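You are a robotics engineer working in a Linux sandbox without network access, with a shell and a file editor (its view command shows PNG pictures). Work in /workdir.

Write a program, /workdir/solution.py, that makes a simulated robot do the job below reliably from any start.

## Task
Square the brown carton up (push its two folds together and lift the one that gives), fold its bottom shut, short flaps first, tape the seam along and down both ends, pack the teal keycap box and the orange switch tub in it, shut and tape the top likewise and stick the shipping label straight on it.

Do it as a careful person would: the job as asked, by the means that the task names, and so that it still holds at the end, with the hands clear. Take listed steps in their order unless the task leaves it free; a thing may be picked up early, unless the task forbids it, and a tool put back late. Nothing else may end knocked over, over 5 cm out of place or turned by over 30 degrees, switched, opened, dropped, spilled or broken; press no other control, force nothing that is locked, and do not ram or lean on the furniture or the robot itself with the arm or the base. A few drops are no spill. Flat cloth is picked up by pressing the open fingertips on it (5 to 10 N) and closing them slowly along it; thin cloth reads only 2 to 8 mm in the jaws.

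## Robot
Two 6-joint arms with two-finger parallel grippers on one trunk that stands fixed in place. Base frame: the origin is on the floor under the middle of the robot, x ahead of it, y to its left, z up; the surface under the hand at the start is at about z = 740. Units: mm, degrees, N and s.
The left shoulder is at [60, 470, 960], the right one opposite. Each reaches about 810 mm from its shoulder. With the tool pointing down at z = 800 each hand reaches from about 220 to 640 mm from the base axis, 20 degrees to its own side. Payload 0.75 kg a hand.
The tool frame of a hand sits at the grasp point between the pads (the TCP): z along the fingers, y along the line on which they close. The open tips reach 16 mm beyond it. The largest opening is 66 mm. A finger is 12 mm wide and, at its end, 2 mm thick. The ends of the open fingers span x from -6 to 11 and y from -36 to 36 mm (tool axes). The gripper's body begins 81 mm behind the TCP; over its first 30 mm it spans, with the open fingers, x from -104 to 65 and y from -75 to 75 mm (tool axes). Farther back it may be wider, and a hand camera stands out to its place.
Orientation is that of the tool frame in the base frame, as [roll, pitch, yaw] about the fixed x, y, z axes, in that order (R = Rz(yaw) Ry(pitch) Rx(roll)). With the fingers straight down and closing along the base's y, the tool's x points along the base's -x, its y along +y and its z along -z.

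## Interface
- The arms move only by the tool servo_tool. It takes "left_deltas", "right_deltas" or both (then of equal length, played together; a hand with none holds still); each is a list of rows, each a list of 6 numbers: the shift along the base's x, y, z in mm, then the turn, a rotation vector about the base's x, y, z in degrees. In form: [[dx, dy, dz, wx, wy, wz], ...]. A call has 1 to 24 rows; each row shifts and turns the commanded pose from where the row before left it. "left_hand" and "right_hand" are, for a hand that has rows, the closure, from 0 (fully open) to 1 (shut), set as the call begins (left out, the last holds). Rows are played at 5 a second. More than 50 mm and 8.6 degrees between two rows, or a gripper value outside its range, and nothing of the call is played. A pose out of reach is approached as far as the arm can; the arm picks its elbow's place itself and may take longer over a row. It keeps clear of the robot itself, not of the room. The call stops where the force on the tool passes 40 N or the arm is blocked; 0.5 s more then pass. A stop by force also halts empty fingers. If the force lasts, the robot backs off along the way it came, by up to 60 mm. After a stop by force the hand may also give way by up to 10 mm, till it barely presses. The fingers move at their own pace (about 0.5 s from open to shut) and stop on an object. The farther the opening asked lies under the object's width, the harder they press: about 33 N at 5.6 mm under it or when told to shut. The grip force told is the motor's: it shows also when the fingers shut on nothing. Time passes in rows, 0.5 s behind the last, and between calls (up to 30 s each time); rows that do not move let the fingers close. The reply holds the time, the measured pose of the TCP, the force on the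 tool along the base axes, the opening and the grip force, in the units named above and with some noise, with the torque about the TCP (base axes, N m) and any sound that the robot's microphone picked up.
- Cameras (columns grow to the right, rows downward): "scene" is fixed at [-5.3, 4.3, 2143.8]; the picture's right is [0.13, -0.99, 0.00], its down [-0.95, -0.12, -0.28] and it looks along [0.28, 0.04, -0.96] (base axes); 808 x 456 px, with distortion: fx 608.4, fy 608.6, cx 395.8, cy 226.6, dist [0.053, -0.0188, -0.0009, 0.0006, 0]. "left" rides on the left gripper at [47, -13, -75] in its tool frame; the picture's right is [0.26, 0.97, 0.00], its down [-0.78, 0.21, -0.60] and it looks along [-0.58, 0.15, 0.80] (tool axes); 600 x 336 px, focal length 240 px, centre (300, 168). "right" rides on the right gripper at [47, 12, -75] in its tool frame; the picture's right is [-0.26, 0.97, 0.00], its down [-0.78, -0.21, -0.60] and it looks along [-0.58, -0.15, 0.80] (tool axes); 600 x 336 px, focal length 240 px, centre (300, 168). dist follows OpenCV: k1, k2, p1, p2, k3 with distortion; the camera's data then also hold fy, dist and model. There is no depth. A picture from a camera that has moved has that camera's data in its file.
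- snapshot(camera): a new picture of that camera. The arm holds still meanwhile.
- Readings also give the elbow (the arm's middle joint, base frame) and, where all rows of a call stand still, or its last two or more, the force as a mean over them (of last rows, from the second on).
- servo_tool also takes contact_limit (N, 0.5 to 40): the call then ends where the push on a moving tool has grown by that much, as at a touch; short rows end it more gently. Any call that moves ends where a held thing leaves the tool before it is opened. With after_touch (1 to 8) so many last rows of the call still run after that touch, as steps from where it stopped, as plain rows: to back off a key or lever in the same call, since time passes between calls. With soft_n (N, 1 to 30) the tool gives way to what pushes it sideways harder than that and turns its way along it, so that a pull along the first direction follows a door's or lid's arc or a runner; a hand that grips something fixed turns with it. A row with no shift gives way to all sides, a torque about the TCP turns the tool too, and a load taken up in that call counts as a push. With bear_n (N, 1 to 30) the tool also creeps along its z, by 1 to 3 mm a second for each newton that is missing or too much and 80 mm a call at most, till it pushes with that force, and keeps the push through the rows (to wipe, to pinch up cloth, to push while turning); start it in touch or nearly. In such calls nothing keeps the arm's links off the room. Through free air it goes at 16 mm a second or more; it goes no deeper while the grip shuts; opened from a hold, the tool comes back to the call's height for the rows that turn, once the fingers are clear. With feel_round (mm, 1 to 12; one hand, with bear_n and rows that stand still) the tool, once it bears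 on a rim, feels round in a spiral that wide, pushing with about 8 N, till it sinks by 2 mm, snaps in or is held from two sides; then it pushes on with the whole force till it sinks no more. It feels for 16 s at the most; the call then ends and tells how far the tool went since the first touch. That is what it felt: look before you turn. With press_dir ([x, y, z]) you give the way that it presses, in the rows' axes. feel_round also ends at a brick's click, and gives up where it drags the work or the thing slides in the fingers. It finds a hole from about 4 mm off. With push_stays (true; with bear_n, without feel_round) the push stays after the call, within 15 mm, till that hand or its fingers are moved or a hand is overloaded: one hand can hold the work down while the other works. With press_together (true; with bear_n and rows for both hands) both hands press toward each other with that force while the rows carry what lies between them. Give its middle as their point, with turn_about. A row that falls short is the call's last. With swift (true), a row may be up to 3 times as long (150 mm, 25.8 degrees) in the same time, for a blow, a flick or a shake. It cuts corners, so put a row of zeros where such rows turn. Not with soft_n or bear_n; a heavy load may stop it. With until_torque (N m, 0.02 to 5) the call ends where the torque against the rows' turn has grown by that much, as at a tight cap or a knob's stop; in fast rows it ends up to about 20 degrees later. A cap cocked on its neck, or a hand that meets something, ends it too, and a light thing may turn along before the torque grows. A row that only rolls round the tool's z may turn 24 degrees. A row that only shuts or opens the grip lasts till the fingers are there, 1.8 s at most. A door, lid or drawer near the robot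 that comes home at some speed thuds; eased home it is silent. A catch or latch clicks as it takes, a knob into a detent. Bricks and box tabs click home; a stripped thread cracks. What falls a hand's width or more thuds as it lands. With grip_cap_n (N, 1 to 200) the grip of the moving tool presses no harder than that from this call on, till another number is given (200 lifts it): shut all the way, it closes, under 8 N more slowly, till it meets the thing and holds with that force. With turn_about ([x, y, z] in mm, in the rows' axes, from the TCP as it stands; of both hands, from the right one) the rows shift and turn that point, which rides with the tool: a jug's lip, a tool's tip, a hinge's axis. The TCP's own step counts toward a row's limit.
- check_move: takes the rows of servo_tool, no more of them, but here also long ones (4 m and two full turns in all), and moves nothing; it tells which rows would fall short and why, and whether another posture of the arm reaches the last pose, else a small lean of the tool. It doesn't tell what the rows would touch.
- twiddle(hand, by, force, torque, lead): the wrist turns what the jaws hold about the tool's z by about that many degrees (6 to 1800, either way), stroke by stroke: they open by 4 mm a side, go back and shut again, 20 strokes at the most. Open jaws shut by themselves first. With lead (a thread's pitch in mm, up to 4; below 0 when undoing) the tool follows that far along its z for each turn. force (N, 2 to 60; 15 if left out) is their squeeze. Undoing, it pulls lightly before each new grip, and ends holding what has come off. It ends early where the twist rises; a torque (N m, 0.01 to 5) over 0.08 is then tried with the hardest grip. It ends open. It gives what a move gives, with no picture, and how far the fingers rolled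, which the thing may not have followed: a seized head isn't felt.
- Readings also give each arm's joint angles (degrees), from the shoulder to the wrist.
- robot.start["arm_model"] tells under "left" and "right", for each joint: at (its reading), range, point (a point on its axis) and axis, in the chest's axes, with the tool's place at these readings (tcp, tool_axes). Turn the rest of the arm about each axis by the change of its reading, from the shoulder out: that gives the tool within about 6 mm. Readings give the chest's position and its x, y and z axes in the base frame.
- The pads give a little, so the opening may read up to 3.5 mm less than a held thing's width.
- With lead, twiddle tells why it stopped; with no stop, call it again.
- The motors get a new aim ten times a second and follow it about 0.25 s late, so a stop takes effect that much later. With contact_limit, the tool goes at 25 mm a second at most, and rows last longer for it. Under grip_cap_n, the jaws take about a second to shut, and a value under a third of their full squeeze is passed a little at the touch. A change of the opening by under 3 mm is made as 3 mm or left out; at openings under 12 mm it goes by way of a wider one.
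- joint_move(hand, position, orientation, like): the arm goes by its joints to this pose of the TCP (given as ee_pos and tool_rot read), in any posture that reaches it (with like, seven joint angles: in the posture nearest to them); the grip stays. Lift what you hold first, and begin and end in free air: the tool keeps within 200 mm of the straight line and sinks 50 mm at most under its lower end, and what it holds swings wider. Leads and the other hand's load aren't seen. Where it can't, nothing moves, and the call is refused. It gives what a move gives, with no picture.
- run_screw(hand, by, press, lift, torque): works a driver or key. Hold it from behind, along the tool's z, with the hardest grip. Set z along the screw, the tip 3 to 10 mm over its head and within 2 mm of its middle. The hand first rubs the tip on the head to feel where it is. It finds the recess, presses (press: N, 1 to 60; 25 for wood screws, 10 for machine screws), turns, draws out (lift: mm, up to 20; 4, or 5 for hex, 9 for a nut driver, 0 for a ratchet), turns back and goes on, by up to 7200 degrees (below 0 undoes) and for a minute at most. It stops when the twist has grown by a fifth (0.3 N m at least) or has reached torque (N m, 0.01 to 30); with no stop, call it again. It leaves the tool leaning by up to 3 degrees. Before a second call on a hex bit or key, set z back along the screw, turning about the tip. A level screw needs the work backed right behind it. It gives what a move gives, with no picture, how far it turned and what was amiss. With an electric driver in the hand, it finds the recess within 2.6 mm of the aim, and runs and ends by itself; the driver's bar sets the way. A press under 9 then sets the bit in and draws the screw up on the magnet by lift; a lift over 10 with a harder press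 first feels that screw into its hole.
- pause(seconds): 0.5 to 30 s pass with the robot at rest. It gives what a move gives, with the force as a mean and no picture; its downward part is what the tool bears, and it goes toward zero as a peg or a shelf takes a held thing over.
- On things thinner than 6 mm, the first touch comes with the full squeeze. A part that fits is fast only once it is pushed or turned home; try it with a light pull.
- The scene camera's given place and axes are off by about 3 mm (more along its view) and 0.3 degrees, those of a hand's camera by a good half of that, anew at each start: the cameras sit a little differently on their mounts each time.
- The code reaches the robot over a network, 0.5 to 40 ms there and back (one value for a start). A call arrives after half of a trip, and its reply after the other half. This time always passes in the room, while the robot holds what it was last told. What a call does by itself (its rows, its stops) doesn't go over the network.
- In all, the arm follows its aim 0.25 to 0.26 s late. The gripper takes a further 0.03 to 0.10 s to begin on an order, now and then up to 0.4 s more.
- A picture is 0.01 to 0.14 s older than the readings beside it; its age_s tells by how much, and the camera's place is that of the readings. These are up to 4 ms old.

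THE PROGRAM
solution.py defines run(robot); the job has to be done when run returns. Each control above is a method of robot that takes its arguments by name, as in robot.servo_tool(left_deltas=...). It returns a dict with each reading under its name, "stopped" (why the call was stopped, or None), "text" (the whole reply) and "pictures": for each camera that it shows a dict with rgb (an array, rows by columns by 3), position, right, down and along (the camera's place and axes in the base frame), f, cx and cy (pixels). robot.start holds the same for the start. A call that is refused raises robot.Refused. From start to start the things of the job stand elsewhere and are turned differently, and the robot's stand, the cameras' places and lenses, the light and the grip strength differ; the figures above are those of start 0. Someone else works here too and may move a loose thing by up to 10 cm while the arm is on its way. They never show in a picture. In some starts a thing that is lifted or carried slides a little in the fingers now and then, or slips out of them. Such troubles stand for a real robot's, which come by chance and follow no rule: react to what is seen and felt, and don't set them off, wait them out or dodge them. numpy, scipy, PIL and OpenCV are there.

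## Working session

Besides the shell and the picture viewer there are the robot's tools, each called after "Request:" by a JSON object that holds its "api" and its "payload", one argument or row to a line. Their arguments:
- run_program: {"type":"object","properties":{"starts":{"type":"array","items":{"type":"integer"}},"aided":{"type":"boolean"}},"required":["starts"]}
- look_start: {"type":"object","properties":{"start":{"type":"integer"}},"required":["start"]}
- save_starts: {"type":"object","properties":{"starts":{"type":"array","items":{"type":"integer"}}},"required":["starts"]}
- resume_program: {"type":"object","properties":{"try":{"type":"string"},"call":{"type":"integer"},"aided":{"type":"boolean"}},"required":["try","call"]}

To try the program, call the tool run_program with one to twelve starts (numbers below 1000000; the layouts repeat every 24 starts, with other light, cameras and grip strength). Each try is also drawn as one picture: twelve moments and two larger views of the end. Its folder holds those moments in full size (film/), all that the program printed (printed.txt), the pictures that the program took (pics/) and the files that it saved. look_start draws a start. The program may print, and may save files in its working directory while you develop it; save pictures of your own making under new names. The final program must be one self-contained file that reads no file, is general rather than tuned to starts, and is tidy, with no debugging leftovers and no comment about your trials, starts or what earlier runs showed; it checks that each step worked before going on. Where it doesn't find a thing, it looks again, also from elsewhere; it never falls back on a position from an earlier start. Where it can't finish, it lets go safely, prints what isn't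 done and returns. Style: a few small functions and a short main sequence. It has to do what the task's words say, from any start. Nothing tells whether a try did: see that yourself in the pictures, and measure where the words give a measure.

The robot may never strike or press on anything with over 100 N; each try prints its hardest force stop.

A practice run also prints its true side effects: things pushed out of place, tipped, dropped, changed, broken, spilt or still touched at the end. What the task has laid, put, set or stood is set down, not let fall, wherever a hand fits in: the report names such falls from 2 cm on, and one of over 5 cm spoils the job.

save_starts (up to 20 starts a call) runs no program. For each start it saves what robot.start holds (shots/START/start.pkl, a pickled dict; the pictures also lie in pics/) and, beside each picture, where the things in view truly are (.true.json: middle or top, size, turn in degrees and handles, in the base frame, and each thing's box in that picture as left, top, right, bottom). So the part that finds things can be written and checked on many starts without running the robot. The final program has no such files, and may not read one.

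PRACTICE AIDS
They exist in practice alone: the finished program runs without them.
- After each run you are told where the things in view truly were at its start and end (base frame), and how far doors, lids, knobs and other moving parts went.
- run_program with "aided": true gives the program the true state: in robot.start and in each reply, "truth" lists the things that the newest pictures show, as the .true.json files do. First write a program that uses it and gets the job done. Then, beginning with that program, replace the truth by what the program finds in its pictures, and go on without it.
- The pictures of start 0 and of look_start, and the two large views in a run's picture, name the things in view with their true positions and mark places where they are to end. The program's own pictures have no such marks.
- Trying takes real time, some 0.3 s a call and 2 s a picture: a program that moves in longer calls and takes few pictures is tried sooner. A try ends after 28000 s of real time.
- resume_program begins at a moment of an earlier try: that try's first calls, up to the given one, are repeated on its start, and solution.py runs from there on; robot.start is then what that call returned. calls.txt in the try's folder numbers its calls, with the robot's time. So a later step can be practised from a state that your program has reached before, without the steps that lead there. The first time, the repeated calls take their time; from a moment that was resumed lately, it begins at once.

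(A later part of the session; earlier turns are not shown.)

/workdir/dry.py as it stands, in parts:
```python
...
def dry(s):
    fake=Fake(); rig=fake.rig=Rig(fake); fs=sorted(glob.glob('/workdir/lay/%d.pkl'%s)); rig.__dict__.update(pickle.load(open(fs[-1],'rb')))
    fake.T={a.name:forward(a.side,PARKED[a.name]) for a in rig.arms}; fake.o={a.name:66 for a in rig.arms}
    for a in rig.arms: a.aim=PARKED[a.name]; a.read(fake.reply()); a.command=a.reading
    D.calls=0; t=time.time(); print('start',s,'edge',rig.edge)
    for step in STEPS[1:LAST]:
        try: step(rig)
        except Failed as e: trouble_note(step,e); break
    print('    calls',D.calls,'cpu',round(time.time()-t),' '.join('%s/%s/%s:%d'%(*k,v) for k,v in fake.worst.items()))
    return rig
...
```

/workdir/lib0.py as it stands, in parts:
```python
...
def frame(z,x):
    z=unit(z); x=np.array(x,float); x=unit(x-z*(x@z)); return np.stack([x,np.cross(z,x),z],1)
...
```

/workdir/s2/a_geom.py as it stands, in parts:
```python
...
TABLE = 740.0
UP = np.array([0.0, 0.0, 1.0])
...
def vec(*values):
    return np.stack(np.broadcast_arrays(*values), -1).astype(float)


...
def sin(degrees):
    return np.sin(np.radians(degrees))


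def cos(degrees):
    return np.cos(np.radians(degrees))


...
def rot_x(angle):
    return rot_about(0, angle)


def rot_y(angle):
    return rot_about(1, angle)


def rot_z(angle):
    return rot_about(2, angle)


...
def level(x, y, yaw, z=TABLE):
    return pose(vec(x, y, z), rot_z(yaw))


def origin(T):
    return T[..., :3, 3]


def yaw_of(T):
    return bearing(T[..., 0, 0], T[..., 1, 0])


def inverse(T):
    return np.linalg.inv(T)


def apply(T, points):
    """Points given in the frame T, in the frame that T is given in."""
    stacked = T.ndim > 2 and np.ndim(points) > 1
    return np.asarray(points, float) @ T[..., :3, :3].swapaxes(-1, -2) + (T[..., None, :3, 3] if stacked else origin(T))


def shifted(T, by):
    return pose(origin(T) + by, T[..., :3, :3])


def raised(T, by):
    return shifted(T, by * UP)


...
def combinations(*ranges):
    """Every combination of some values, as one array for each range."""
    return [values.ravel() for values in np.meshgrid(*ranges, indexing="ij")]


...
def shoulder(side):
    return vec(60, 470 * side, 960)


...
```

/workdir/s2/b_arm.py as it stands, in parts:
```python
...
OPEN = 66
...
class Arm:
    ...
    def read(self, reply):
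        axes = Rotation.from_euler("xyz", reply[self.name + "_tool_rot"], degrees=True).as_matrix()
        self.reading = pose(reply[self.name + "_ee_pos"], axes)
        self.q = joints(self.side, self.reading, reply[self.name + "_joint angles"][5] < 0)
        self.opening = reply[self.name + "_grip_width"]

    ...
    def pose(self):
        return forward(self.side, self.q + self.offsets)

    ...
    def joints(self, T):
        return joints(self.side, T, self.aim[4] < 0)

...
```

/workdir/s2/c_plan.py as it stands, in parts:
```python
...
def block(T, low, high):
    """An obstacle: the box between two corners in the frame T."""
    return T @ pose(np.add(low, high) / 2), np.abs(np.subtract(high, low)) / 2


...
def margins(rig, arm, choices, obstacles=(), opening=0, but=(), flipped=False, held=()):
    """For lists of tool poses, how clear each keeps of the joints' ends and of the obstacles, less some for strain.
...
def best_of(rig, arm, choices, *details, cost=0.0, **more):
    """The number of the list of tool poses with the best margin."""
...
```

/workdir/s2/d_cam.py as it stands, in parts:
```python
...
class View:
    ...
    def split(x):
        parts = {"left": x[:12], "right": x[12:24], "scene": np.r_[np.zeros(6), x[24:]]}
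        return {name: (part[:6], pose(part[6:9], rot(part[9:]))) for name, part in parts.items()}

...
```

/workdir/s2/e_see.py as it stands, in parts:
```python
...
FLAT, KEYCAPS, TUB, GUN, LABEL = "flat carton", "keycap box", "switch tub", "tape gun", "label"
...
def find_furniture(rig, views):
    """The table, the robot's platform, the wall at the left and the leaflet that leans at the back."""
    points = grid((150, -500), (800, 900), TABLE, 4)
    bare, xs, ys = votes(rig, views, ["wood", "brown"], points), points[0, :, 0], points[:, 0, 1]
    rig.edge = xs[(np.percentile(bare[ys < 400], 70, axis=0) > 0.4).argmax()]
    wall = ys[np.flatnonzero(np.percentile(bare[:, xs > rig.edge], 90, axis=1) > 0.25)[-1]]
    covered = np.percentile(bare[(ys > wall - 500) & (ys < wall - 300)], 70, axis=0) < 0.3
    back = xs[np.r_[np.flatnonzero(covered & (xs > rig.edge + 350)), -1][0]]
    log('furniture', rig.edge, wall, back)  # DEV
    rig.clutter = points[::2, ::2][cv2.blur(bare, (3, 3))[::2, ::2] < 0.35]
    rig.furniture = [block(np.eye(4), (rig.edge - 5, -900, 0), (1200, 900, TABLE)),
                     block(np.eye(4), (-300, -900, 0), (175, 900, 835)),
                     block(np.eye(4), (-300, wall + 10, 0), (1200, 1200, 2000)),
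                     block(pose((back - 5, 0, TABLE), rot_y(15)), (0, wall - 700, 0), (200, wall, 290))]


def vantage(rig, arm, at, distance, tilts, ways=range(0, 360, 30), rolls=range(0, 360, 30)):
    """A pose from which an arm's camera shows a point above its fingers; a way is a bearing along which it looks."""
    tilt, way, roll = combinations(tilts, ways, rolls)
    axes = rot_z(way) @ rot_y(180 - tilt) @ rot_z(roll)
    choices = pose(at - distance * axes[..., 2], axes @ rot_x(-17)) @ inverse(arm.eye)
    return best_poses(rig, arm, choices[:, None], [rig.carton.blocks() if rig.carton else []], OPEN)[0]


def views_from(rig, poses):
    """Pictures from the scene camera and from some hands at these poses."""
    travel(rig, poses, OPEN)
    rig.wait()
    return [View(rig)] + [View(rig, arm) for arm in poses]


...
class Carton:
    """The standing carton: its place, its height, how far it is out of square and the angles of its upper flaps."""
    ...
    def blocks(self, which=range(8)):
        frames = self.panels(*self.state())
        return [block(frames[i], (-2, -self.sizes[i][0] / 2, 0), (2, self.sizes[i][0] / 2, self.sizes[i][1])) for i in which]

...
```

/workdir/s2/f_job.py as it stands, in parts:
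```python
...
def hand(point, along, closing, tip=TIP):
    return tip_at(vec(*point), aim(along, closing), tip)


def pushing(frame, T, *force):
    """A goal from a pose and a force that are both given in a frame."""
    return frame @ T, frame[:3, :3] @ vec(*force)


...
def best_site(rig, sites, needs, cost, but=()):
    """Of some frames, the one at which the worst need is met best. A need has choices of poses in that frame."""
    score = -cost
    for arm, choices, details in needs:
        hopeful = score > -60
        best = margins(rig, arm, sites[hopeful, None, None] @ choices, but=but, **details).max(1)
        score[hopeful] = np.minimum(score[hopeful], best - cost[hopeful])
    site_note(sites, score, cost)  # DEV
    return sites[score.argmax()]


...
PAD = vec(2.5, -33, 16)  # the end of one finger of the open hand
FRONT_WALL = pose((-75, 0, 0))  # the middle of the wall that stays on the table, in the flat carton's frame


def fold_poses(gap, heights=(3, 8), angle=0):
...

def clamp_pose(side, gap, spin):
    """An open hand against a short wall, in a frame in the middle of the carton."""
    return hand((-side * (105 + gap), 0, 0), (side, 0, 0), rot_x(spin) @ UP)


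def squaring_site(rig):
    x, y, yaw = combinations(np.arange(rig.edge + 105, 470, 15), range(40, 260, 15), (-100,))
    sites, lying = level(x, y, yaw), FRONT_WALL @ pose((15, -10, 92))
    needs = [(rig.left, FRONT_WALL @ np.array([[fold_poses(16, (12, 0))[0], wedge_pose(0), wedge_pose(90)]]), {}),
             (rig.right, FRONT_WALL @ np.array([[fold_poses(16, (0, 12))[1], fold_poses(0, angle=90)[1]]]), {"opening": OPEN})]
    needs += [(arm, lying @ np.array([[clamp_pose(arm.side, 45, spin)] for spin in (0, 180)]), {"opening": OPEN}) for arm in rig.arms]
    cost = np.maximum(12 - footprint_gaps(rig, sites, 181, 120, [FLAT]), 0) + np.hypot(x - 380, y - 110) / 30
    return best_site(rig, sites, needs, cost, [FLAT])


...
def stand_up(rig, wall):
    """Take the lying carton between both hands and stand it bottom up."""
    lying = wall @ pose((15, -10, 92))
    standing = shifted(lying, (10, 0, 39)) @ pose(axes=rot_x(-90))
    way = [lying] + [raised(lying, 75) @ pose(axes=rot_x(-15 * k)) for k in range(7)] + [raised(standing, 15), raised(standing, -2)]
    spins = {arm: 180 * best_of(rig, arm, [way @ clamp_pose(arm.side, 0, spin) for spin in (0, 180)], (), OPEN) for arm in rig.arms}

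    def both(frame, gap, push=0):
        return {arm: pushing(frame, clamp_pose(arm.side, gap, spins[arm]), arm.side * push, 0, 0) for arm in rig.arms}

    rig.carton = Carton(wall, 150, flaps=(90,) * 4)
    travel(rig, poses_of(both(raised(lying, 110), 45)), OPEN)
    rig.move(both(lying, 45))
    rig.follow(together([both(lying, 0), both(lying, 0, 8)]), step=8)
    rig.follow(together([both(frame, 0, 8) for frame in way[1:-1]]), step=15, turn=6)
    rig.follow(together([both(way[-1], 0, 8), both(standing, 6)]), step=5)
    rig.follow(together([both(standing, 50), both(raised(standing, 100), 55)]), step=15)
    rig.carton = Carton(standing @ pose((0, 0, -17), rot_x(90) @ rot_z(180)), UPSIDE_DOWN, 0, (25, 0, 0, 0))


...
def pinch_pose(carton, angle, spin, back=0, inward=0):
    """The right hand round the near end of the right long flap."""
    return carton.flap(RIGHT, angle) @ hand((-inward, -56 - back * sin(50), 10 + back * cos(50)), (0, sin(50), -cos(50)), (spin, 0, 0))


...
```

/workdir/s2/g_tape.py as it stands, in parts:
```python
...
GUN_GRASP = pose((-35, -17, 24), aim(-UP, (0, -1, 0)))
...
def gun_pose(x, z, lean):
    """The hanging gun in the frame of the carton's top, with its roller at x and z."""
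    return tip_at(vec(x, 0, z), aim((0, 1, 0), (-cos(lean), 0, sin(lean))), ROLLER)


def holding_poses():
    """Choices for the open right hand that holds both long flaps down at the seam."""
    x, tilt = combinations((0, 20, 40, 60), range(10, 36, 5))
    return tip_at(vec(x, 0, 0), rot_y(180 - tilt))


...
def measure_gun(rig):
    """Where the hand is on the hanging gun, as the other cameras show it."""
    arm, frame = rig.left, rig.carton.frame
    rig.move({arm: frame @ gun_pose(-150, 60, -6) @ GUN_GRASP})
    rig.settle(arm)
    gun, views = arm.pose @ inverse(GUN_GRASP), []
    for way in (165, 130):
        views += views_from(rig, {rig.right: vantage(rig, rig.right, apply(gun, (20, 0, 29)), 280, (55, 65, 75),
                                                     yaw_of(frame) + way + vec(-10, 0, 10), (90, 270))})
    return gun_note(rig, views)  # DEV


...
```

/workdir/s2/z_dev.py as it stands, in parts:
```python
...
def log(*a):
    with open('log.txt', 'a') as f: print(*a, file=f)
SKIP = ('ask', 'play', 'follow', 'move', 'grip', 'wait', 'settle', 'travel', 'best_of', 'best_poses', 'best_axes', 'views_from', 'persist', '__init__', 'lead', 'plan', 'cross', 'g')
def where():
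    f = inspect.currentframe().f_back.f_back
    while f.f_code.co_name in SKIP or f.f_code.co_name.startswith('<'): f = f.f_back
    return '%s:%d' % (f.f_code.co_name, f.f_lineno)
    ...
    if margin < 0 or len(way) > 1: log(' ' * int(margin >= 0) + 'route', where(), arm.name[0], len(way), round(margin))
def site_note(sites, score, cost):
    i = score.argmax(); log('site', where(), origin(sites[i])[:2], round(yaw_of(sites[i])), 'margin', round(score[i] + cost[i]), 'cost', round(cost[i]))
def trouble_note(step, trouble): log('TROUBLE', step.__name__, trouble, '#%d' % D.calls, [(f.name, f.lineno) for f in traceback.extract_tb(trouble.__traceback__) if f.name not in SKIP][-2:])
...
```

```bash
cd /workdir && sed -i "s/^SKIP = ('ask',/SKIP = ('best_site', 'vantage', 'approach', 'ask',/" s2/z_dev.py && cat > t_s.py <<'EOF'
import os
os.environ['LAST']='2'
exec(open('dry.py').read().split("if __name__")[0])
LAST=3
rig=dry(2)
site=level(395,10,27)
stroke = np.array([gun_pose(*at) for at in ((-128, -42, -6), (-85, 12, -22), (130, 0, 55), (130, -50, 60), (150, -50, 35))])
for top in (98,170):
    T=site@raised(stroke,top)@GUN_GRASP
    print(origin(T)); print(joints(1,T,True)); print(joints(1,T,False))
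    carton = Carton(np.eye(4), top)
    pinches = np.array([[pinch_pose(carton, angle, spin) for angle in (-10, 42)] for spin in (1, -1)])
    print(joints(-1,site@raised(pinches,-TABLE)))
    print(margins(rig,rig.right,site@np.stack([raised(holding_poses(), top + up) for up in (0, 60)], 1),opening=66))
EOF
python3 t_s.py; grep -n "gun_grip\|flip" ex/lib3.py ex/lib4.py ex/e2[0-4].py | head -30
```

```text
start 2 edge 294.0
    plan carry:1087 r -1
    site squaring_site:1170 [399.  70.] -100 margin -11 cost 1
    slide clearance 35.0
    plan stand_up:1263 l -10
    plan stand_up:1263 r -3
    calls 70 cpu 1 carry/r/room:1 stand_up/l/tape gun:-8 stand_up/l/furn0:1 stand_up/r/furn0:1
[[ 237.1  -77.2  968.5]
 [ 234.8  -78.3 1001.4]
 [ 625.4  120.6  967.4]
 [ 635.   125.5  905.9]
 [ 597.   106.2  952.5]]
[[ 76.8  26.9 113.7  17.7 -52.  -17.1]
 [ 77.2  22.3 113.1  19.6 -47.1 -35.6]
 [ 19.8  44.7  78.4 -59.8 -52.3 101.4]
 [ 19.   53.3  74.8 -57.4 -55.6 101.5]
 [ 22.6  43.   85.3 -53.9 -53.3  74.3]]
[[  76.8   26.9  113.7 -162.3   52.   162.9]
 [  77.2   22.3  113.1 -160.4   47.1  144.4]
 [  19.8   44.7   78.4  120.2   52.3  -78.6]
 [  19.    53.3   74.8  122.6   55.6  -78.5]
 [  22.6   43.    85.3  126.1   53.3 -105.7]]
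[[[  57.5   20.6  122.7 -123.7   20.6  -27.1]
  [  72.3   35.1  104.1  -80.9   59.1  -96.9]]

 [[  57.2   20.3  122.1 -122.2   19.9  151. ]
  [  72.3   35.2  103.   -80.4   59.2   82. ]]]
[  19.1   19.1   19.    18.7   18.4   18.    16.1   19.1   19.1   18.8   18.5   18.1 -999.    15.5   19.1   19.    18.6   18.3 -999.  -999.    14.7   18.9   18.8   18.4]
[[ 237.1  -77.2 1040.5]
 [ 234.8  -78.3 1073.4]
 [ 625.4  120.6 1039.4]
 [ 635.   125.5  977.9]
 [ 597.   106.2 1024.5]]
[[ 76.8  17.2 111.7  21.4 -40.9 -22.5]
 [ 77.2  13.6 109.5  24.8 -35.8 -42.6]
 [ 19.8  37.7  76.3 -66.6 -48.2 112. ]
 [ 19.   44.9  75.7 -62.2 -51.8 109.6]
 [ 22.6  35.2  84.  -60.2 -48.3  84.2]]
[[  76.8   17.2  111.7 -158.6   40.9  157.5]
 [  77.2   13.6  109.5 -155.2   35.8  137.4]
 [  19.8   37.7   76.3  113.4   48.2  -68. ]
 [  19.    44.9   75.7  117.8   51.8  -70.4]
 [  22.6   35.2   84.   119.8   48.3  -95.8]]
[[[  57.5   10.1  120.   -85.6   17.1  -67.1]
  [  72.3   25.7  103.2  -75.1   61.2 -108.5]]

 [[  57.2   10.   119.2  -82.9   16.9  109.8]
  [  72.3   26.   102.   -74.6   61.4   70.5]]]
[  12.7   18.9   19.    19.    18.7   18.4 -999.    13.    19.    19.    18.8   18.5 -999.  -999.    13.4   19.    18.9   18.6 -999.  -999.  -999.    13.9   19.    18.7]
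ex/lib3.py:7:def gun_grip(flip,x=-35,z=26,tilt=0): return pose((x,-17,z),rot_y(tilt)@aim(-UP,(0,flip,0)))
ex/lib4.py:50:    L=rig.left; G=gun_frame(rig.robot); H=gun_grip(-1,z=24); T=G@H
ex/lib4.py:196:    rig.move({a:forward(a.side,mid-bend)},by_joints=True,flipped=[a] if q0[4]<0 else [])
ex/lib4.py:197:    rig.flip(a,mid+bend); log(a.q+a.offsets)
ex/lib4.py:198:    rig.move({a:forward(a.side,q)},by_joints=True,flipped=[a] if q[4]<0 else [])
```

```bash
cd /workdir && cat > t_s.py <<'EOF'
exec(open('dry.py').read().split("if __name__")[0])
LAST=3
rig=dry(2)
arm=rig.right
for top in (98,170):
 for gx in (-150,-60):
  rig.carton=Carton(level(395,10,27),top,0,(90,50,90,50))
  gun=rig.carton.frame@gun_pose(gx,60,-6); at=apply(gun,(40,0,29)); print(top,gx,at)
  for way in range(30,181,15):
    s=[]
    for t in (35,50,65,80):
        tilt, w, roll = combinations((t,), (way,), range(0,360,30))
        axes = rot_z(w) @ rot_y(180 - tilt) @ rot_z(roll)
        choices = pose(at - 270 * axes[..., 2], axes @ rot_x(-17)) @ inverse(arm.eye)
        m=margins(rig,arm,choices[:,None],[rig.carton.blocks()],OPEN); s.append('%4d@%3d'%(m.max(),roll[m.argmax()]))
    print('  ',way,*s)
EOF
python3 t_s.py | tail -48
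```

```text
98 -150 [207.1 -86.9 994.1]
   30   18@ 60   18@ 30   18@  0   17@  0
   45   19@ 60   18@ 60   18@  0   17@330
   60   19@ 90   19@ 90   19@120   17@ 90
   75   19@120   19@ 90   18@ 60   17@ 90
   90   18@150   18@180   18@210   17@240
   105   18@180   18@210   17@210   17@270
   120   17@ 90   17@240   17@270   17@300
   135   17@270   16@ 90   16@300   16@330
   150   16@300   16@330   16@330   15@  0
   165   16@  0   14@  0    9@  0    5@  0
   180    6@  0    0@ 30 -999@  0 -999@  0
98 -60 [287.3 -46.  994.1]
   30   18@ 60   18@ 30   18@  0   17@330
   45   19@ 90   19@120   18@ 60   17@330
   60   19@ 90   19@ 90   19@ 90   17@  0
   75   18@120   19@ 60   18@120   17@150
   90   18@150   18@180   18@210   17@240
   105   18@210   18@180   18@210   17@240
   120   17@240   17@240   17@270   16@300
   135   16@300   16@300   16@300   16@330
   150   16@330   16@330   15@  0   14@  0
   165    0@  0 -999@  0 -999@  0 -999@  0
   180 -999@  0 -999@  0 -999@  0 -999@  0
170 -150 [ 207.1  -86.9 1066.1]
   30   18@120   18@ 90   17@ 60   17@ 30
   45   18@120   18@ 60   18@ 30   17@  0
   60   19@ 90   19@ 90   19@120   18@150
   75   18@120   19@ 90   19@ 60   18@ 60
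   90   18@ 60   18@150   18@210   17@240
   105   17@ 60   17@210   18@210   17@270
   120   17@ 60   17@ 90   17@270   16@300
   135   16@300   16@300   16@330   16@330
   150   15@330   15@  0   15@  0   12@  0
   165    6@  0    4@  0    3@  0    1@  0
   180 -999@  0 -999@  0 -999@  0 -999@  0
170 -60 [ 287.3  -46.  1066.1]
   30   18@120   18@ 60   18@ 30   17@  0
   45   18@120   19@120   18@ 90   18@  0
   60   18@120   19@ 90   19@ 90   18@ 60
   75   18@150   18@150   18@ 90   17@240
   90   18@ 60   18@180   18@210   17@240
   105   17@ 60   17@210   17@210   17@240
   120   16@270   16@270   17@270   16@300
   135   16@330   16@300   16@330   16@330
   150    2@  0    8@330   12@  0   11@  0
   165 -999@  0 -999@  0 -999@  0 -999@  0
   180 -999@  0 -999@  0 -999@  0 -999@  0
```

```bash
cd /workdir && grep -n "def stand_up" -A32 ex/lib2.py ex/lib4.py ex/lib.py | cut -c1-220 | head -60; cat > t_s.py <<'EOF'
exec(open('dry.py').read().split("if __name__")[0])
LAST=2
for s in (2,1,8):
    rig=dry(s)
    print({k:(np.int32(origin(T)[:2]),int(yaw_of(T))) for k,T in rig.places.items()})
    site=squaring_site(rig); wall=site@FRONT_WALL
    lying = wall @ pose((15, -10, 92))
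    standing = shifted(lying, (10, 0, 39)) @ pose(axes=rot_x(-90))
    way = [lying] + [raised(lying, 75) @ pose(axes=rot_x(-15 * k)) for k in range(0,7,3)] + [raised(standing, -2)]
    if s==2:
      for arm in rig.arms:
        for spin in (0,180):
            T=way@clamp_pose(arm.side,0,spin); print(arm.name,spin,'x axis z',T[:,2,0],[round(margins(rig,arm,t[None,None],(),OPEN,[FLAT])[0]) for t in T]); print(arm.joints(T)[[0,-1]])
EOF
python3 t_s.py
```

```text
start 2 edge 294.0
    plan carry:1087 r -1
    calls 21 cpu 0 carry/r/room:1
{'flat carton': (array([519, 263], dtype=int32), -173), 'tape gun': (array([482, 480], dtype=int32), 9), 'label': (array([ 601, -111], dtype=int32), -1), 'keycap box': (array([ 414, -339], dtype=int32), 180), 'switch tub': (array([ 574, -340], dtype=int32), -45)}
    site squaring_site:1170 [399.  70.] -100 margin -11 cost 1
left 0 x axis z [ 0.   0.  -0.7 -1.  -1. ] [-9, 16, 2, 16, 16]
[[   3.3   50.5  105.1   83.9   92.8  114.3]
 [   3.3   45.   104.6   84.2   93.4 -149.8]]
left 180 x axis z [0.  0.  0.7 1.  1. ] [-10, 17, 18, 17, -2]
[[  3.4  50.8 103.9  84.   92.8 -64.8]
 [  3.3  45.8 104.4  84.2  93.3  29.7]]
right 0 x axis z [0.  0.  0.7 1.  1. ] [11, 16, 17, 17, -2]
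[[ 44.8  51.3 102.6 141.8  68.9 -74.2]
 [ 44.1  46.1 103.5 140.   65.8  19. ]]
right 180 x axis z [-0.  -0.  -0.7 -1.  -1. ] [11, 16, 14, 11, 9]
[[  45.4   51.   103.3  142.6   69.1  105.3]
 [  44.1   45.3  103.8  139.8   65.4 -160.6]]
start 1 edge 194.0
    calls 21 cpu 0 
{'flat carton': (array([416, 136], dtype=int32), -52), 'tape gun': (array([411, 510], dtype=int32), 6), 'label': (array([ 557, -130], dtype=int32), 18), 'keycap box': (array([ 314, -340], dtype=int32), 180), 'switch tub': (array([ 474, -340], dtype=int32), -45)}
    site squaring_site:1170 [374.  85.] -100 margin -11 cost 1
start 8 edge 250.0
    calls 21 cpu 0 
{'flat carton': (array([476, 179], dtype=int32), 14), 'tape gun': (array([537, 531], dtype=int32), 29), 'label': (array([586, -87], dtype=int32), 0), 'keycap box': (array([ 370, -340], dtype=int32), 180), 'switch tub': (array([ 530, -340], dtype=int32), -45)}
    site squaring_site:1170 [370.  85.] -100 margin 0 cost 1
```

```bash
cd /workdir && python3 - <<'EOF'
import re
s=open('s2/f_job.py').read()
s=s.replace('''    needs += [(arm, lying @ np.array([[clamp_pose(arm.side, 45, spin)] for spin in (0, 180)]), {"opening": OPEN}) for arm in rig.arms]
''','''    needs += [(arm, lying @ np.array([[clamp_pose(arm.side, gap, spin) for gap in (0, 45)] for spin in CLAMP_SPINS]), {"opening": OPEN})
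              for arm in rig.arms]
''')
s=s.replace('''FRONT_WALL = pose((-75, 0, 0))  # the middle of the wall that stays on the table, in the flat carton's frame
''','''FRONT_WALL = pose((-75, 0, 0))  # the middle of the wall that stays on the table, in the flat carton's frame
CLAMP_SPINS = vec(0, 180, -30, 30, 150, 210)
''')
s=s.replace('''    spins = {arm: 180 * best_of(rig, arm, [way @ clamp_pose(arm.side, 0, spin) for spin in (0, 180)], (), OPEN) for arm in rig.arms}
''','''    spins = {arm: CLAMP_SPINS[best_of(rig, arm, [way @ clamp_pose(arm.side, 0, spin) for spin in CLAMP_SPINS], (), OPEN,
                                      cost=6 * np.abs(sin(CLAMP_SPINS)))] for arm in rig.arms}
''')
s=s.replace('''    site_note(sites, score, cost)  # DEV''','''    site_note(rig, sites, score, cost, needs, but)  # DEV''')
open('s2/f_job.py','w').write(s)
s=open('s2/z_dev.py').read()
s=s.replace('''def site_note(sites, score, cost):
    i = score.argmax(); log('site', where(), origin(sites[i])[:2], round(yaw_of(sites[i])), 'margin', round(score[i] + cost[i]), 'cost', round(cost[i]))''','''def site_note(rig, sites, score, cost, needs, but):
    i = score.argmax(); log('site', where(), origin(sites[i])[:2], round(yaw_of(sites[i])), 'margins', [round(margins(rig, a, sites[i] @ c, but=but, **d).max()) for a, c, d in needs], 'cost', round(cost[i]))''')
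open('s2/z_dev.py','w').write(s)
s=open('s2/g_tape.py').read()
s=s.replace("(-85, 12, -22), (130, 0, 55)","(-85, 12, -22), (40, 12, 0), (130, 0, 55)")
s=s.replace('''    for way in (165, 130):
        views += views_from(rig, {rig.right: vantage(rig, rig.right, apply(gun, (20, 0, 29)), 280, (55, 65, 75),
                                                     yaw_of(frame) + way + vec(-10, 0, 10), (90, 270))})''','''    for way in (122, 50):
        views += views_from(rig, {rig.right: vantage(rig, rig.right, apply(gun, (40, 0, 29)), 270, (55, 65, 75),
                                                     yaw_of(frame) + way + vec(-6, 0, 6))})''')
open('s2/g_tape.py','w').write(s)
s=open('s2/e_see.py').read()
s=s.replace('''                     block(pose((back - 5, 0, TABLE), rot_y(15)), (0, wall - 700, 0), (200, wall, 290))]
''','''                     block(pose((back - 5, 0, TABLE), rot_y(15)), (0, wall - 700, 0), (200, wall, 290))]
    rig.furniture += [block(pose(shoulder(arm.side)), (-55, -55, -130), (55, 55, 45)) for arm in rig.arms]
''')
open('s2/e_see.py','w').write(s)
s=open('dry.py').read()
s=s.replace("    fake.T={a.name","    rig.furniture=rig.furniture[:4]+[block(pose(shoulder(arm.side)), (-55, -55, -130), (55, 55, 45)) for arm in rig.arms]\n    fake.T={a.name")
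open('dry.py','w').write(s)
EOF
python3 dry.py 2 1 8
```

```text
start 2 edge 294.0
    plan carry:1088 r -1
    site squaring_site:1173 [399.  70.] -100 margins [16, 9, -10, 15] cost 1
    slide clearance 35.0
    plan stand_up:1266 l -10
    site taping_site:1461 [394.   5.] 27 margins [14, 4, 19, 16, 1, 19] cost 0
    plan hold_flaps:1518 r 1Traceback (most recent call last):
  File "/workdir/dry.py", line 62, in <module>
    if s!='-v': dry(int(s))
                ~~~^^^^^^^^
  File "/workdir/dry.py", line 55, in dry
    try: step(rig)
         ~~~~^^^^^
  File "solution.py", line 1639, in turn_over
    take_between(rig, site, 0)
    ^^^^^^^^^^^^^^^^
  File "solution.py", line 1633, in turning_site
  File "solution.py", line 1598, in turning_way
    spin, tilt = combinations(range(0, 360, 15), (-12, 12))
           ^^^^^^^^^^^^^^^^^^^^^^^^^^^^^^^^^^^^^^^^^^^^^^^^
  File "solution.py", line 113, in raised
    return shifted(T, by * UP)
                      ~~~^~~~
ValueError: operands could not be broadcast together with shapes (13,) (3,) 
```

```bash
cd /workdir && python3 - <<'EOF'
s=open('s2/a_geom.py').read()
s=s.replace("return shifted(T, by * UP)","return shifted(T, np.multiply.outer(by, UP))")
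open('s2/a_geom.py','w').write(s)
s=open('s2/f_job.py').read()
s=s.replace('''def clamp_pose(side, gap, spin):
    """An open hand against a short wall, in a frame in the middle of the carton."""
    return hand((-side * (105 + gap), 0, 0), (side, 0, 0), rot_x(spin) @ UP)
''','''def clamp_pose(side, gap, spin, lying=False):
    """An open hand against a short wall, in a frame in the middle of the carton, which leans to the right as it lies."""
    tilt = 10 * (lying and side > 0)
    return hand((-side * (105 + gap), 0, 0), (side * cos(tilt), 0, -sin(tilt)), rot_x(spin) @ UP)
''')
s=s.replace("clamp_pose(arm.side, gap, spin) for gap in (0, 45)]","clamp_pose(arm.side, gap, spin, True) for gap in (0, 45)]")
s=s.replace('''    spins = {arm: CLAMP_SPINS[best_of(rig, arm, [way @ clamp_pose(arm.side, 0, spin) for spin in CLAMP_SPINS], (), OPEN,
                                      cost=6 * np.abs(sin(CLAMP_SPINS)))] for arm in rig.arms}

    def both(frame, gap, push=0):
        return {arm: pushing(frame, clamp_pose(arm.side, gap, spins[arm]), arm.side * push, 0, 0) for arm in rig.arms}
''','''    spins = {arm: CLAMP_SPINS[best_of(rig, arm, [way[1:] @ clamp_pose(arm.side, 0, spin) for spin in CLAMP_SPINS], (), OPEN,
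                                      cost=6 * np.abs(sin(CLAMP_SPINS)))] for arm in rig.arms}

    def both(frame, gap, push=0):
        return {arm: pushing(frame, clamp_pose(arm.side, gap, spins[arm], frame is lying), arm.side * push, 0, 0) for arm in rig.arms}
''')
open('s2/f_job.py','w').write(s)
EOF
python3 dry.py 2 1 8
```

```text
start 2 edge 294.0
    plan carry:1088 r -1
    site squaring_site:1174 [399.  70.] -100 margins [16, 9, 17, 15] cost 1
    slide clearance 35.0
    site taping_site:1462 [394.   5.] 27 margins [14, 4, 19, 16, 1, 19] cost 0
    plan hold_flaps:1519 r 1
    site turning_site:1636 [394.  10.] 0 margins [-999, -999] cost 0
    plan take_between:1614 l -999
    TROUBLE turn_over the left hand cannot get to [394. 101. 847.] #186 [('turn_over', 1645), ('take_between', 1614)]
    calls 186 cpu 4 carry/r/room:1 stand_up/l/tape gun:-8 run_tape/l/arm:-1
start 1 edge 194.0
    site squaring_site:1174 [374.  85.] -100 margins [16, 5, 17, 15] cost 1
    slide clearance 13.41044772456543
    site taping_site:1462 [344.  35.] 33 margins [2, 3, 19, 17, 1, 19] cost 2
    plan hold_flaps:1519 r 0
    site turning_site:1636 [340.  30.] 0 margins [-999, -999] cost 0
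    plan take_between:1614 l -999
    TROUBLE turn_over the left hand cannot get to [340. 121. 847.] #189 [('turn_over', 1645), ('take_between', 1614)]
    calls 189 cpu 5 stand_up/l/tape gun:-3 run_tape/l/arm:-4
start 8 edge 250.0
    site squaring_site:1174 [370.  85.] -100 margins [16, 7, 18, 15] cost 1
    slide clearance 22.746188103460554
    site taping_site:1462 [398.   5.] 27 margins [13, 4, 19, 16, 0, 19] cost 0
    plan hold_flaps:1519 r 0
    site turning_site:1636 [390.  10.] 0 margins [-999, -999] cost 0
    plan take_between:1614 l -999
    TROUBLE turn_over the left hand cannot get to [390. 101. 847.] #186 [('turn_over', 1645), ('take_between', 1614)]
    calls 186 cpu 5 stand_up/l/tape gun:-1 run_tape/l/arm:0
```

```bash
cd /workdir && sed -n 45,200p ex/lib4.py | cut -c1-250
```

```text
    rig.follow({a:[at(k,4,0,push*min(1,k/30))[a] for k in np.linspace(begin,until,10)] for a in rig.arms},step=10,batch=5)
    if long: rig.move(at(until,4,0,push+4))
    look(rig)
    rig.move(at(80,25),step=10); rig.move(at(60,25,40)); look(rig)
def take_gun(rig):
    L=rig.left; G=gun_frame(rig.robot); H=gun_grip(-1,z=24); T=G@H
    T=next(U for U in (pose(T[:3,3],rot_z(k)@T[:3,:3]) for k in (0,2,-2,4,-4,6,-6,8,-8,10,-10)) if room(1,U)>4); X['gunT']=T
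    rig.move({L:shifted(T,100*UP)},by_joints=True,grips={L:50}); rig.move({L:shifted(T,40*UP)}); rig.settle(L)
    rig.move({L:T},step=10); rig.grip({L:0})
    L.load,L.load_at=4.0,apply(inverse(H),(20,0,28)); L.push_at=apply(inverse(H),ROLLER)
    look(rig,L); grip_true(rig,H); rig.move({L:shifted(T,100*UP)},step=12); look(rig); grip_true(rig,H); look(rig,L); rig.wait(5); look(rig); grip_true(rig,H)
    return H
def gun_to_start(rig,S,H):
    L=rig.left; d=S[:3,0]
    rig.move({L:forward(1,vec(10,-5,105,0,55,-160))},by_joints=True)
    p=apply(S,(-150,0,0)); look(rig); grip_true(rig,H); cross(rig,L,joints(1,gun_at((*p[:2],1005),d,0)@H,True)); log(L.q); look(rig); grip_true(rig,H)
    rig.move({L:gun_at(p-45*UP,d,-15)@H})


def hold(rig,S,push=12):
    R=rig.right
    body=block(S,(-105,-75,-170),(105,75,0)); G=gun_at(apply(S,(-90,0,12)),S[:3,0],-22); gun=block(G,(-153,-60,0),(150,60,58))
    opts=[(x,rot_y(180-t)) for x in (0,20,40,60) for t in (10,15,20,25,30,35)]
    P=best_poses(R,[[S@tip_at(vec(x,0,z),A) for z in (0,70)] for x,A in opts],[[body,gun],[body]],66)
    rig.move({R:P[1]},by_joints=True,grips={R:66}); rig.move({R:shifted(P[0],55*UP)}); rig.settle(R)
    rig.move({R:(shifted(P[0],20*UP),-push*.6*UP)},step=6); rig.move({R:(P[0],-push*UP)},step=6,grips={R:56})
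    return P[0]
def pin(rig,S,p,obstacles,push=10):
    R=rig.right; body=block(S,(-105,-75,-170),(105,75,0)); p=apply(S,p)
    A=best_axes(R,[p,p+40*UP],[[body]+obstacles,obstacles],tilts=(20,30,40,45))
    rig.move({R:tip_at(p+40*UP,A)},by_joints=True,grips={R:0}); rig.move({R:(tip_at(p,A),-push*UP)},step=10)
def gun_go(rig,S,H,g,step=6):
    L=rig.left; d=S[:3,0]
    for k in g:
        x,z,a,fx,fz=(list(k)+[0,0])[:5]
        rig.move({L:(gun_at(apply(S,(x,0,z)),d,a)@H,fx*d+fz*UP)},step=step); T=inverse(S)@L.pose@inverse(H); log('  want',k,'roller',apply(T,ROLLER).round(),'a',round(heading((-T[2,0],-T[0,0]))),'blade',apply(T,(131,-26,30)).round())
def spy(rig,arm,eye,at):
    z=unit(np.array(at,float)-eye); x=unit(np.cross(z,UP)); c=[]
    for r in range(0,360,15):
        right=rot(z*r)@x; T=camlook(arm,np.array(eye,float),eye+rot(right*-17)@z,right)
        c.append((min(room(arm.side,T),20,clearances(arm,66,T[None],FURNITURE)[0])+.02*T[2,3],T))
    return max(c,key=lambda k:k[0])[1]

def gun_back(rig,T):
    L=rig.left
    cross(rig,L,vec(10,-5,105,0,55,-160))
    rig.move({L:shifted(T,100*UP)},by_joints=True); rig.move({L:shifted(T,15*UP)}); L.load=0; rig.move({L:T},step=5)
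    rig.grip({L:50}); rig.move({L:shifted(T,100*UP)}); L.push_at=np.zeros(3)
def turn_over(rig,S,E,squeeze=9,depth=62):
    """S: rim frame of the upside-down carton; E: where its bottom is to be"""
    B=S@pose((0,0,-depth)); end=E@pose((0,0,depth)); mid=pose(end[:3,3]*[1,1,0]+(TABLE+175)*UP,end[:3,:3]); body=block(S,(-105,-75,-170),(105,75,0))
    def path(arm,way,spin,steep):
        at=lambda C,k,tilt,gap=0,f=0:(C@pose(axes=rot_y(way*k))@tip_at(vec(0,arm.side*(75+gap),0),rot_y(spin)@aim((0,-arm.side,0),(1,0,0))@rot_y(tilt)),-arm.side*f*C[:3,1])
        t=steep
        return ([at(shifted(B,120*UP),0,steep,40),at(B,0,steep,35),at(B,0,steep,8),at(B,0,steep),at(B,0,steep,0,squeeze),at(shifted(B,30*UP),0,steep,0,squeeze)]
            +[at(mid,k,t*cos(k),0,squeeze) for k in np.arange(0,181,22.5)]
            +[at(shifted(end,12*UP),180,-t,0,squeeze),at(shifted(end,-2*UP),180,-t,0,squeeze),at(end,180,-t,6),at(end,180,-t,40),at(shifted(end,130*UP),180,-t,50)])
    plan={}
    for a in rig.arms:
        opts=[path(a,-1,spin,steep) for spin in range(0,360,15) for steep in (-12,12)]
        C=[[T for T,_ in o] for o in opts]; P=best_poses(a,C,[[body] if i==3 else [] for i in range(len(C[0]))],66)
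        plan[a]=[(T,f) for T,(_,f) in zip(P,opts[0])]
    part=lambda i,j:{a:plan[a][i:j] for a in rig.arms}
    rig.follow(part(0,1),by_joints=True,grips={a:66 for a in rig.arms}); rig.follow(part(1,3)); rig.follow(part(3,5),step=5); look(rig)
    rig.follow(part(5,16),step=15,turn=6,batch=12); look(rig); rig.follow(part(16,18),step=5); rig.follow(part(18,20),step=15); look(rig)
def spread(rig,S,until=-85,radius=56,push=4):
    H={a:hinge(S,180-90*a.side,75) for a in rig.arms}
    spot=lambda a,A,angle,off=-4,z=0:tip_at(on_flap(H[a],angle,radius,0,off)+z*UP,A)
    axes={}
    for a in rig.arms:
        mid=block(H[a],(-400,-300,0),(-68,300,400))
        axes[a]=best_poses(a,[[spot(a,x,0,-18),spot(a,x,until),spot(a,x,0,-18,50)] for x in leaning((10,20,30))],[carton_blocks(S,0,k)[:4]+[mid] for k in (0,until)]+[[mid]])[0][:3,:3]
    at=lambda angle,off=-4,z=0,f=0:{a:(spot(a,axes[a],angle,off,z),flap_force(H[a],angle,-f)) for a in rig.arms}
    rig.move(at(0,-18,50),by_joints=True,grips={a:0 for a in rig.arms}); rig.move(at(0,-18))
    rig.follow({a:[at(k,-4,0,push*min(1,-k/30))[a] for k in np.linspace(0,until,8)] for a in rig.arms},step=10,batch=5); look(rig)
    rig.move(at(until/2,-20),step=10); rig.move(at(until/2,-20,60))

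def open_blocks(S,short,long):
    out=[]
    for way,half,width,angle,z in ((0,105,146,short,92),(180,105,146,short,92),(90,75,214,long,96),(270,75,214,long,96)):
        H=hinge(S@pose((0,0,z)),way,half); out+=[block(H,(-2,-width/2,-z),(2,width/2,0)),flap_block(H,width,angle)]
    return out
def pack(rig,arm,picks,places,grasps,S,width):
    B=open_blocks(S,0,-38); opts=[]
    for H in grasps:
        for A in picks:
            if room(arm.side,A@H)<12: continue
            for G in places: opts.append([G@H,shifted(G@H,50*UP),shifted(G@H,170*UP),A@H,shifted(A@H,170*UP)])
    P=best_poses(arm,opts,[B,B,[],[],[]],width+10)
    rig.move({arm:shifted(P[3],90*UP)},by_joints=True,grips={arm:66}); rig.move({arm:shifted(P[3],35*UP)}); rig.settle(arm)
    rig.move({arm:P[3]},step=10); rig.grip({arm:0}); rig.move({arm:P[4]}); rig.move({arm:P[2]},by_joints=True); rig.settle(arm); look(rig)
    rig.move({arm:shifted(P[0],25*UP)},step=15); rig.settle(arm); rig.move({arm:P[0]},step=6); look(rig); rig.grip({arm:width+9}); rig.move({arm:P[2]},step=15)
def pack_all(rig,S):
    R=rig.right; K=rig.robot.known
    t=K['teal keycap box']; top=lambda t,h,a:pose((*t['centre'][:2],TABLE+h),rot_z(a))
    pack(rig,R,[top(t,32,t['yaw']+a) for a in (0,180)],[S@pose((x,-22,10+32+3),rot_x(-8)@rot_z(a)) for x in (-20,0,20) for a in (0,180)],
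        [tip_at(vec(g,0,-17),rot_y(180+k)) for g in (-20,0,20) for k in (-20,-10,0,10)],S,50)
    t=K['orange switch tub']
    pack(rig,R,[top(t,62,a) for a in range(0,360,30)],[S@pose((0,40,10+62),rot_z(a)) for a in (75,90,105,255,270,285)],[pose((0,0,-12),rot_y(180+k)) for k in (-20,-10,0,10)],S,54)

def tuck(rig,S,long=0,r=48):
    L,R=rig.arms; H={L:hinge(S,0,105),R:hinge(S,180,105)}; ax={}
    spot=lambda a,A,k,off=0,z=0:tip_at(on_flap(H[a],k,r+max(0,60-k)/6,0,off+4+max(0,45-k)/4)+z*UP,A)
    for a in rig.arms:
        mid=block(H[a],(-400,-300,0),(-107,300,400))
        ax[a]=best_poses(a,[[spot(a,A,k) for k in (100,150,0)]+[spot(a,A,0,15,35)] for A in leaning((10,20,28))],[carton_blocks(S,k,long)[4:]+[mid] for k in (90,150)]+[[],[]])[0][:3,:3]
    at=lambda k,off=0,f=0,z=0:{a:(spot(a,ax[a],k,off,z),flap_force(H[a],k,f)) for a in rig.arms}
    rig.move(at(0,15,0,35),by_joints=True,grips={L:0,R:0}); rig.move(at(0,15))
    rig.follow({a:[at(k,f=4*min(1,k/30))[a] for k in np.linspace(0,150,11)] for a in rig.arms},step=10,batch=6); rig.wait(0.5); look(rig)
    rig.follow({a:[at(k,6)[a] for k in np.linspace(140,70,3)] for a in rig.arms},step=15); rig.move(at(70,6,0,80))

def pusher(rig,S,a,begin,until=95,radius=55,extra=[]):
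    H=hinge(S,180-90*a.side,75)
    spot=lambda axes,angle,off=0,z=0:tip_at(on_flap(H,angle,radius+max(0,-angle)/8,0,off+4+max(0,-angle)/8)+z*UP,rot(H[:3,1]*-.2*(angle-45))@axes)
    key=(45,begin,until); mid=block(H,(-400,-300,0),(-77,300,400))
    A=best_poses(a,[[spot(x,k) for k in key]+[spot(x,begin,30),spot(x,60,25,40)] for x in leaning()],[carton_blocks(S,90,k)+[mid]+extra for k in key]+[extra,extra])[0][:3,:3]
    return lambda angle,off=0,z=0,f=0:(spot(A,angle,off,z),flap_force(H,angle,f))
def fold_long(rig,S,begins,until=95,push=7):
    at={a:pusher(rig,S,a,begins[a]) for a in rig.arms}
    rig.move({a:at[a](begins[a],45,60) for a in at},by_joints=True,grips={a:0 for a in rig.arms}); rig.move({a:at[a](begins[a],25) for a in at})
    rig.follow({a:[at[a](begins[a]+k*(until-begins[a]),f=push*k) for k in np.linspace(0,1,8)] for a in at},step=10,batch=5)
    rig.move({a:at[a](until,f=push+4) for a in at}); look(rig)
    rig.move({a:at[a](80,25) for a in at},step=10); rig.move({a:at[a](60,25,40) for a in at})
def start_long(rig,S,spread=0,lean=42,names=('front top','back top')):
    L,R=rig.arms; HA=hinge(S,270,75); far=hinge(shifted(S,-4*UP),0,105)
    def grip(angle,spin,back=0,inward=0,skew=50): return HA@pose(axes=rot_y(-angle))@tip_at(vec(-inward,-56-back*sin(skew),10+back*cos(skew)),aim((0,sin(skew),-cos(skew)),(spin,0,0)))
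    spin=max((1,-1),key=lambda s:-grip(0,s)[2,0]); log('pinch',[(joints(-1,grip(k,spin)).round(),clearances(R,4,grip(k,spin)[None],FURNITURE).round()) for k in (spread,0,lean)])
    P=grip(lean,spin)
    A=best_axes(L,[on_flap(far,95,50,8),on_flap(far,60,50,8,15)+50*UP],[carton_blocks(S,95,0)[4:6]+[flap_block(HA,214,lean)]+hand_blocks(P),[]],tilts=(10,20,28))
    hold=lambda k,off=4,z=0:tip_at(on_flap(far,k,50,8,off)+z*UP,A)
    first=max(spread,-15)
    rig.move({L:hold(60,15,50),R:shifted(grip(first,spin,0,5),90*UP)},by_joints=True,grips={L:0,R:56}); rig.settle(R)
    rig.follow({L:[hold(60,15),hold(80),(hold(97),-1.5*UP)],R:[shifted(grip(first,spin,0,5),40*UP),shifted(grip(first,spin,0,5),15*UP),grip(first,spin)]},step=10); look(rig)
    rig.grip({R:0}); look(rig)
    if R.opening<1.5: raise Failed('no pinch')
    rig.follow({R:[grip(k,spin) for k in np.linspace(first,lean,5)]},step=10,turn=4,batch=3); look(rig)
    if max(rig.robot.known['brown carton %s flap'%n].get('now',0) for n in names)<30: raise Failed('no lean')
    at=pusher(rig,S,L,spread,extra=hand_blocks(P))
    rig.move({L:hold(90,4,100)}); rig.move({L:at(spread,45,70)},by_joints=True); rig.move({L:at(spread,25)})
    rig.follow({L:[at(spread+k*(95-spread),f=7*min(1,2*k)) for k in np.linspace(0,1,9)]},step=10,batch=5); look(rig)
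    rig.move({L:at(80,25)},step=10); rig.move({L:at(60,25,40)})
    rig.move({R:grip(18,spin)},turn=4); rig.grip({R:24}); rig.move({R:grip(18,spin,110)}); look(rig)

def raise_long(rig,S,until=6):
    at={a:pusher(rig,S,a,-38,until) for a in rig.arms}
    rig.move({a:at[a](-38,45,60) for a in at},by_joints=True,grips={a:0 for a in rig.arms}); rig.move({a:at[a](-38,25) for a in at})
    rig.follow({a:[at[a](-38+k*(until+38),f=4*k) for k in np.linspace(0,1,5)] for a in at},step=10)
    rig.move({a:at[a](0,30) for a in at}); rig.move({a:at[a](0,30,70) for a in at})

def cross(rig,a,q):
    q0=a.aim+a.offsets; mid=q0+(q-q0)*q0[4]/(q0[4]-q[4]); bend=vec(0,0,0,0,np.sign(q[4])*16,0); log('cross',q0,mid,q)
    rig.move({a:forward(a.side,mid-bend)},by_joints=True,flipped=[a] if q0[4]<0 else [])
    rig.flip(a,mid+bend); log(a.q+a.offsets)
    rig.move({a:forward(a.side,q)},by_joints=True,flipped=[a] if q[4]<0 else [])
def tape(rig,S,H):
    L,R=rig.arms; rig.heard=''
```

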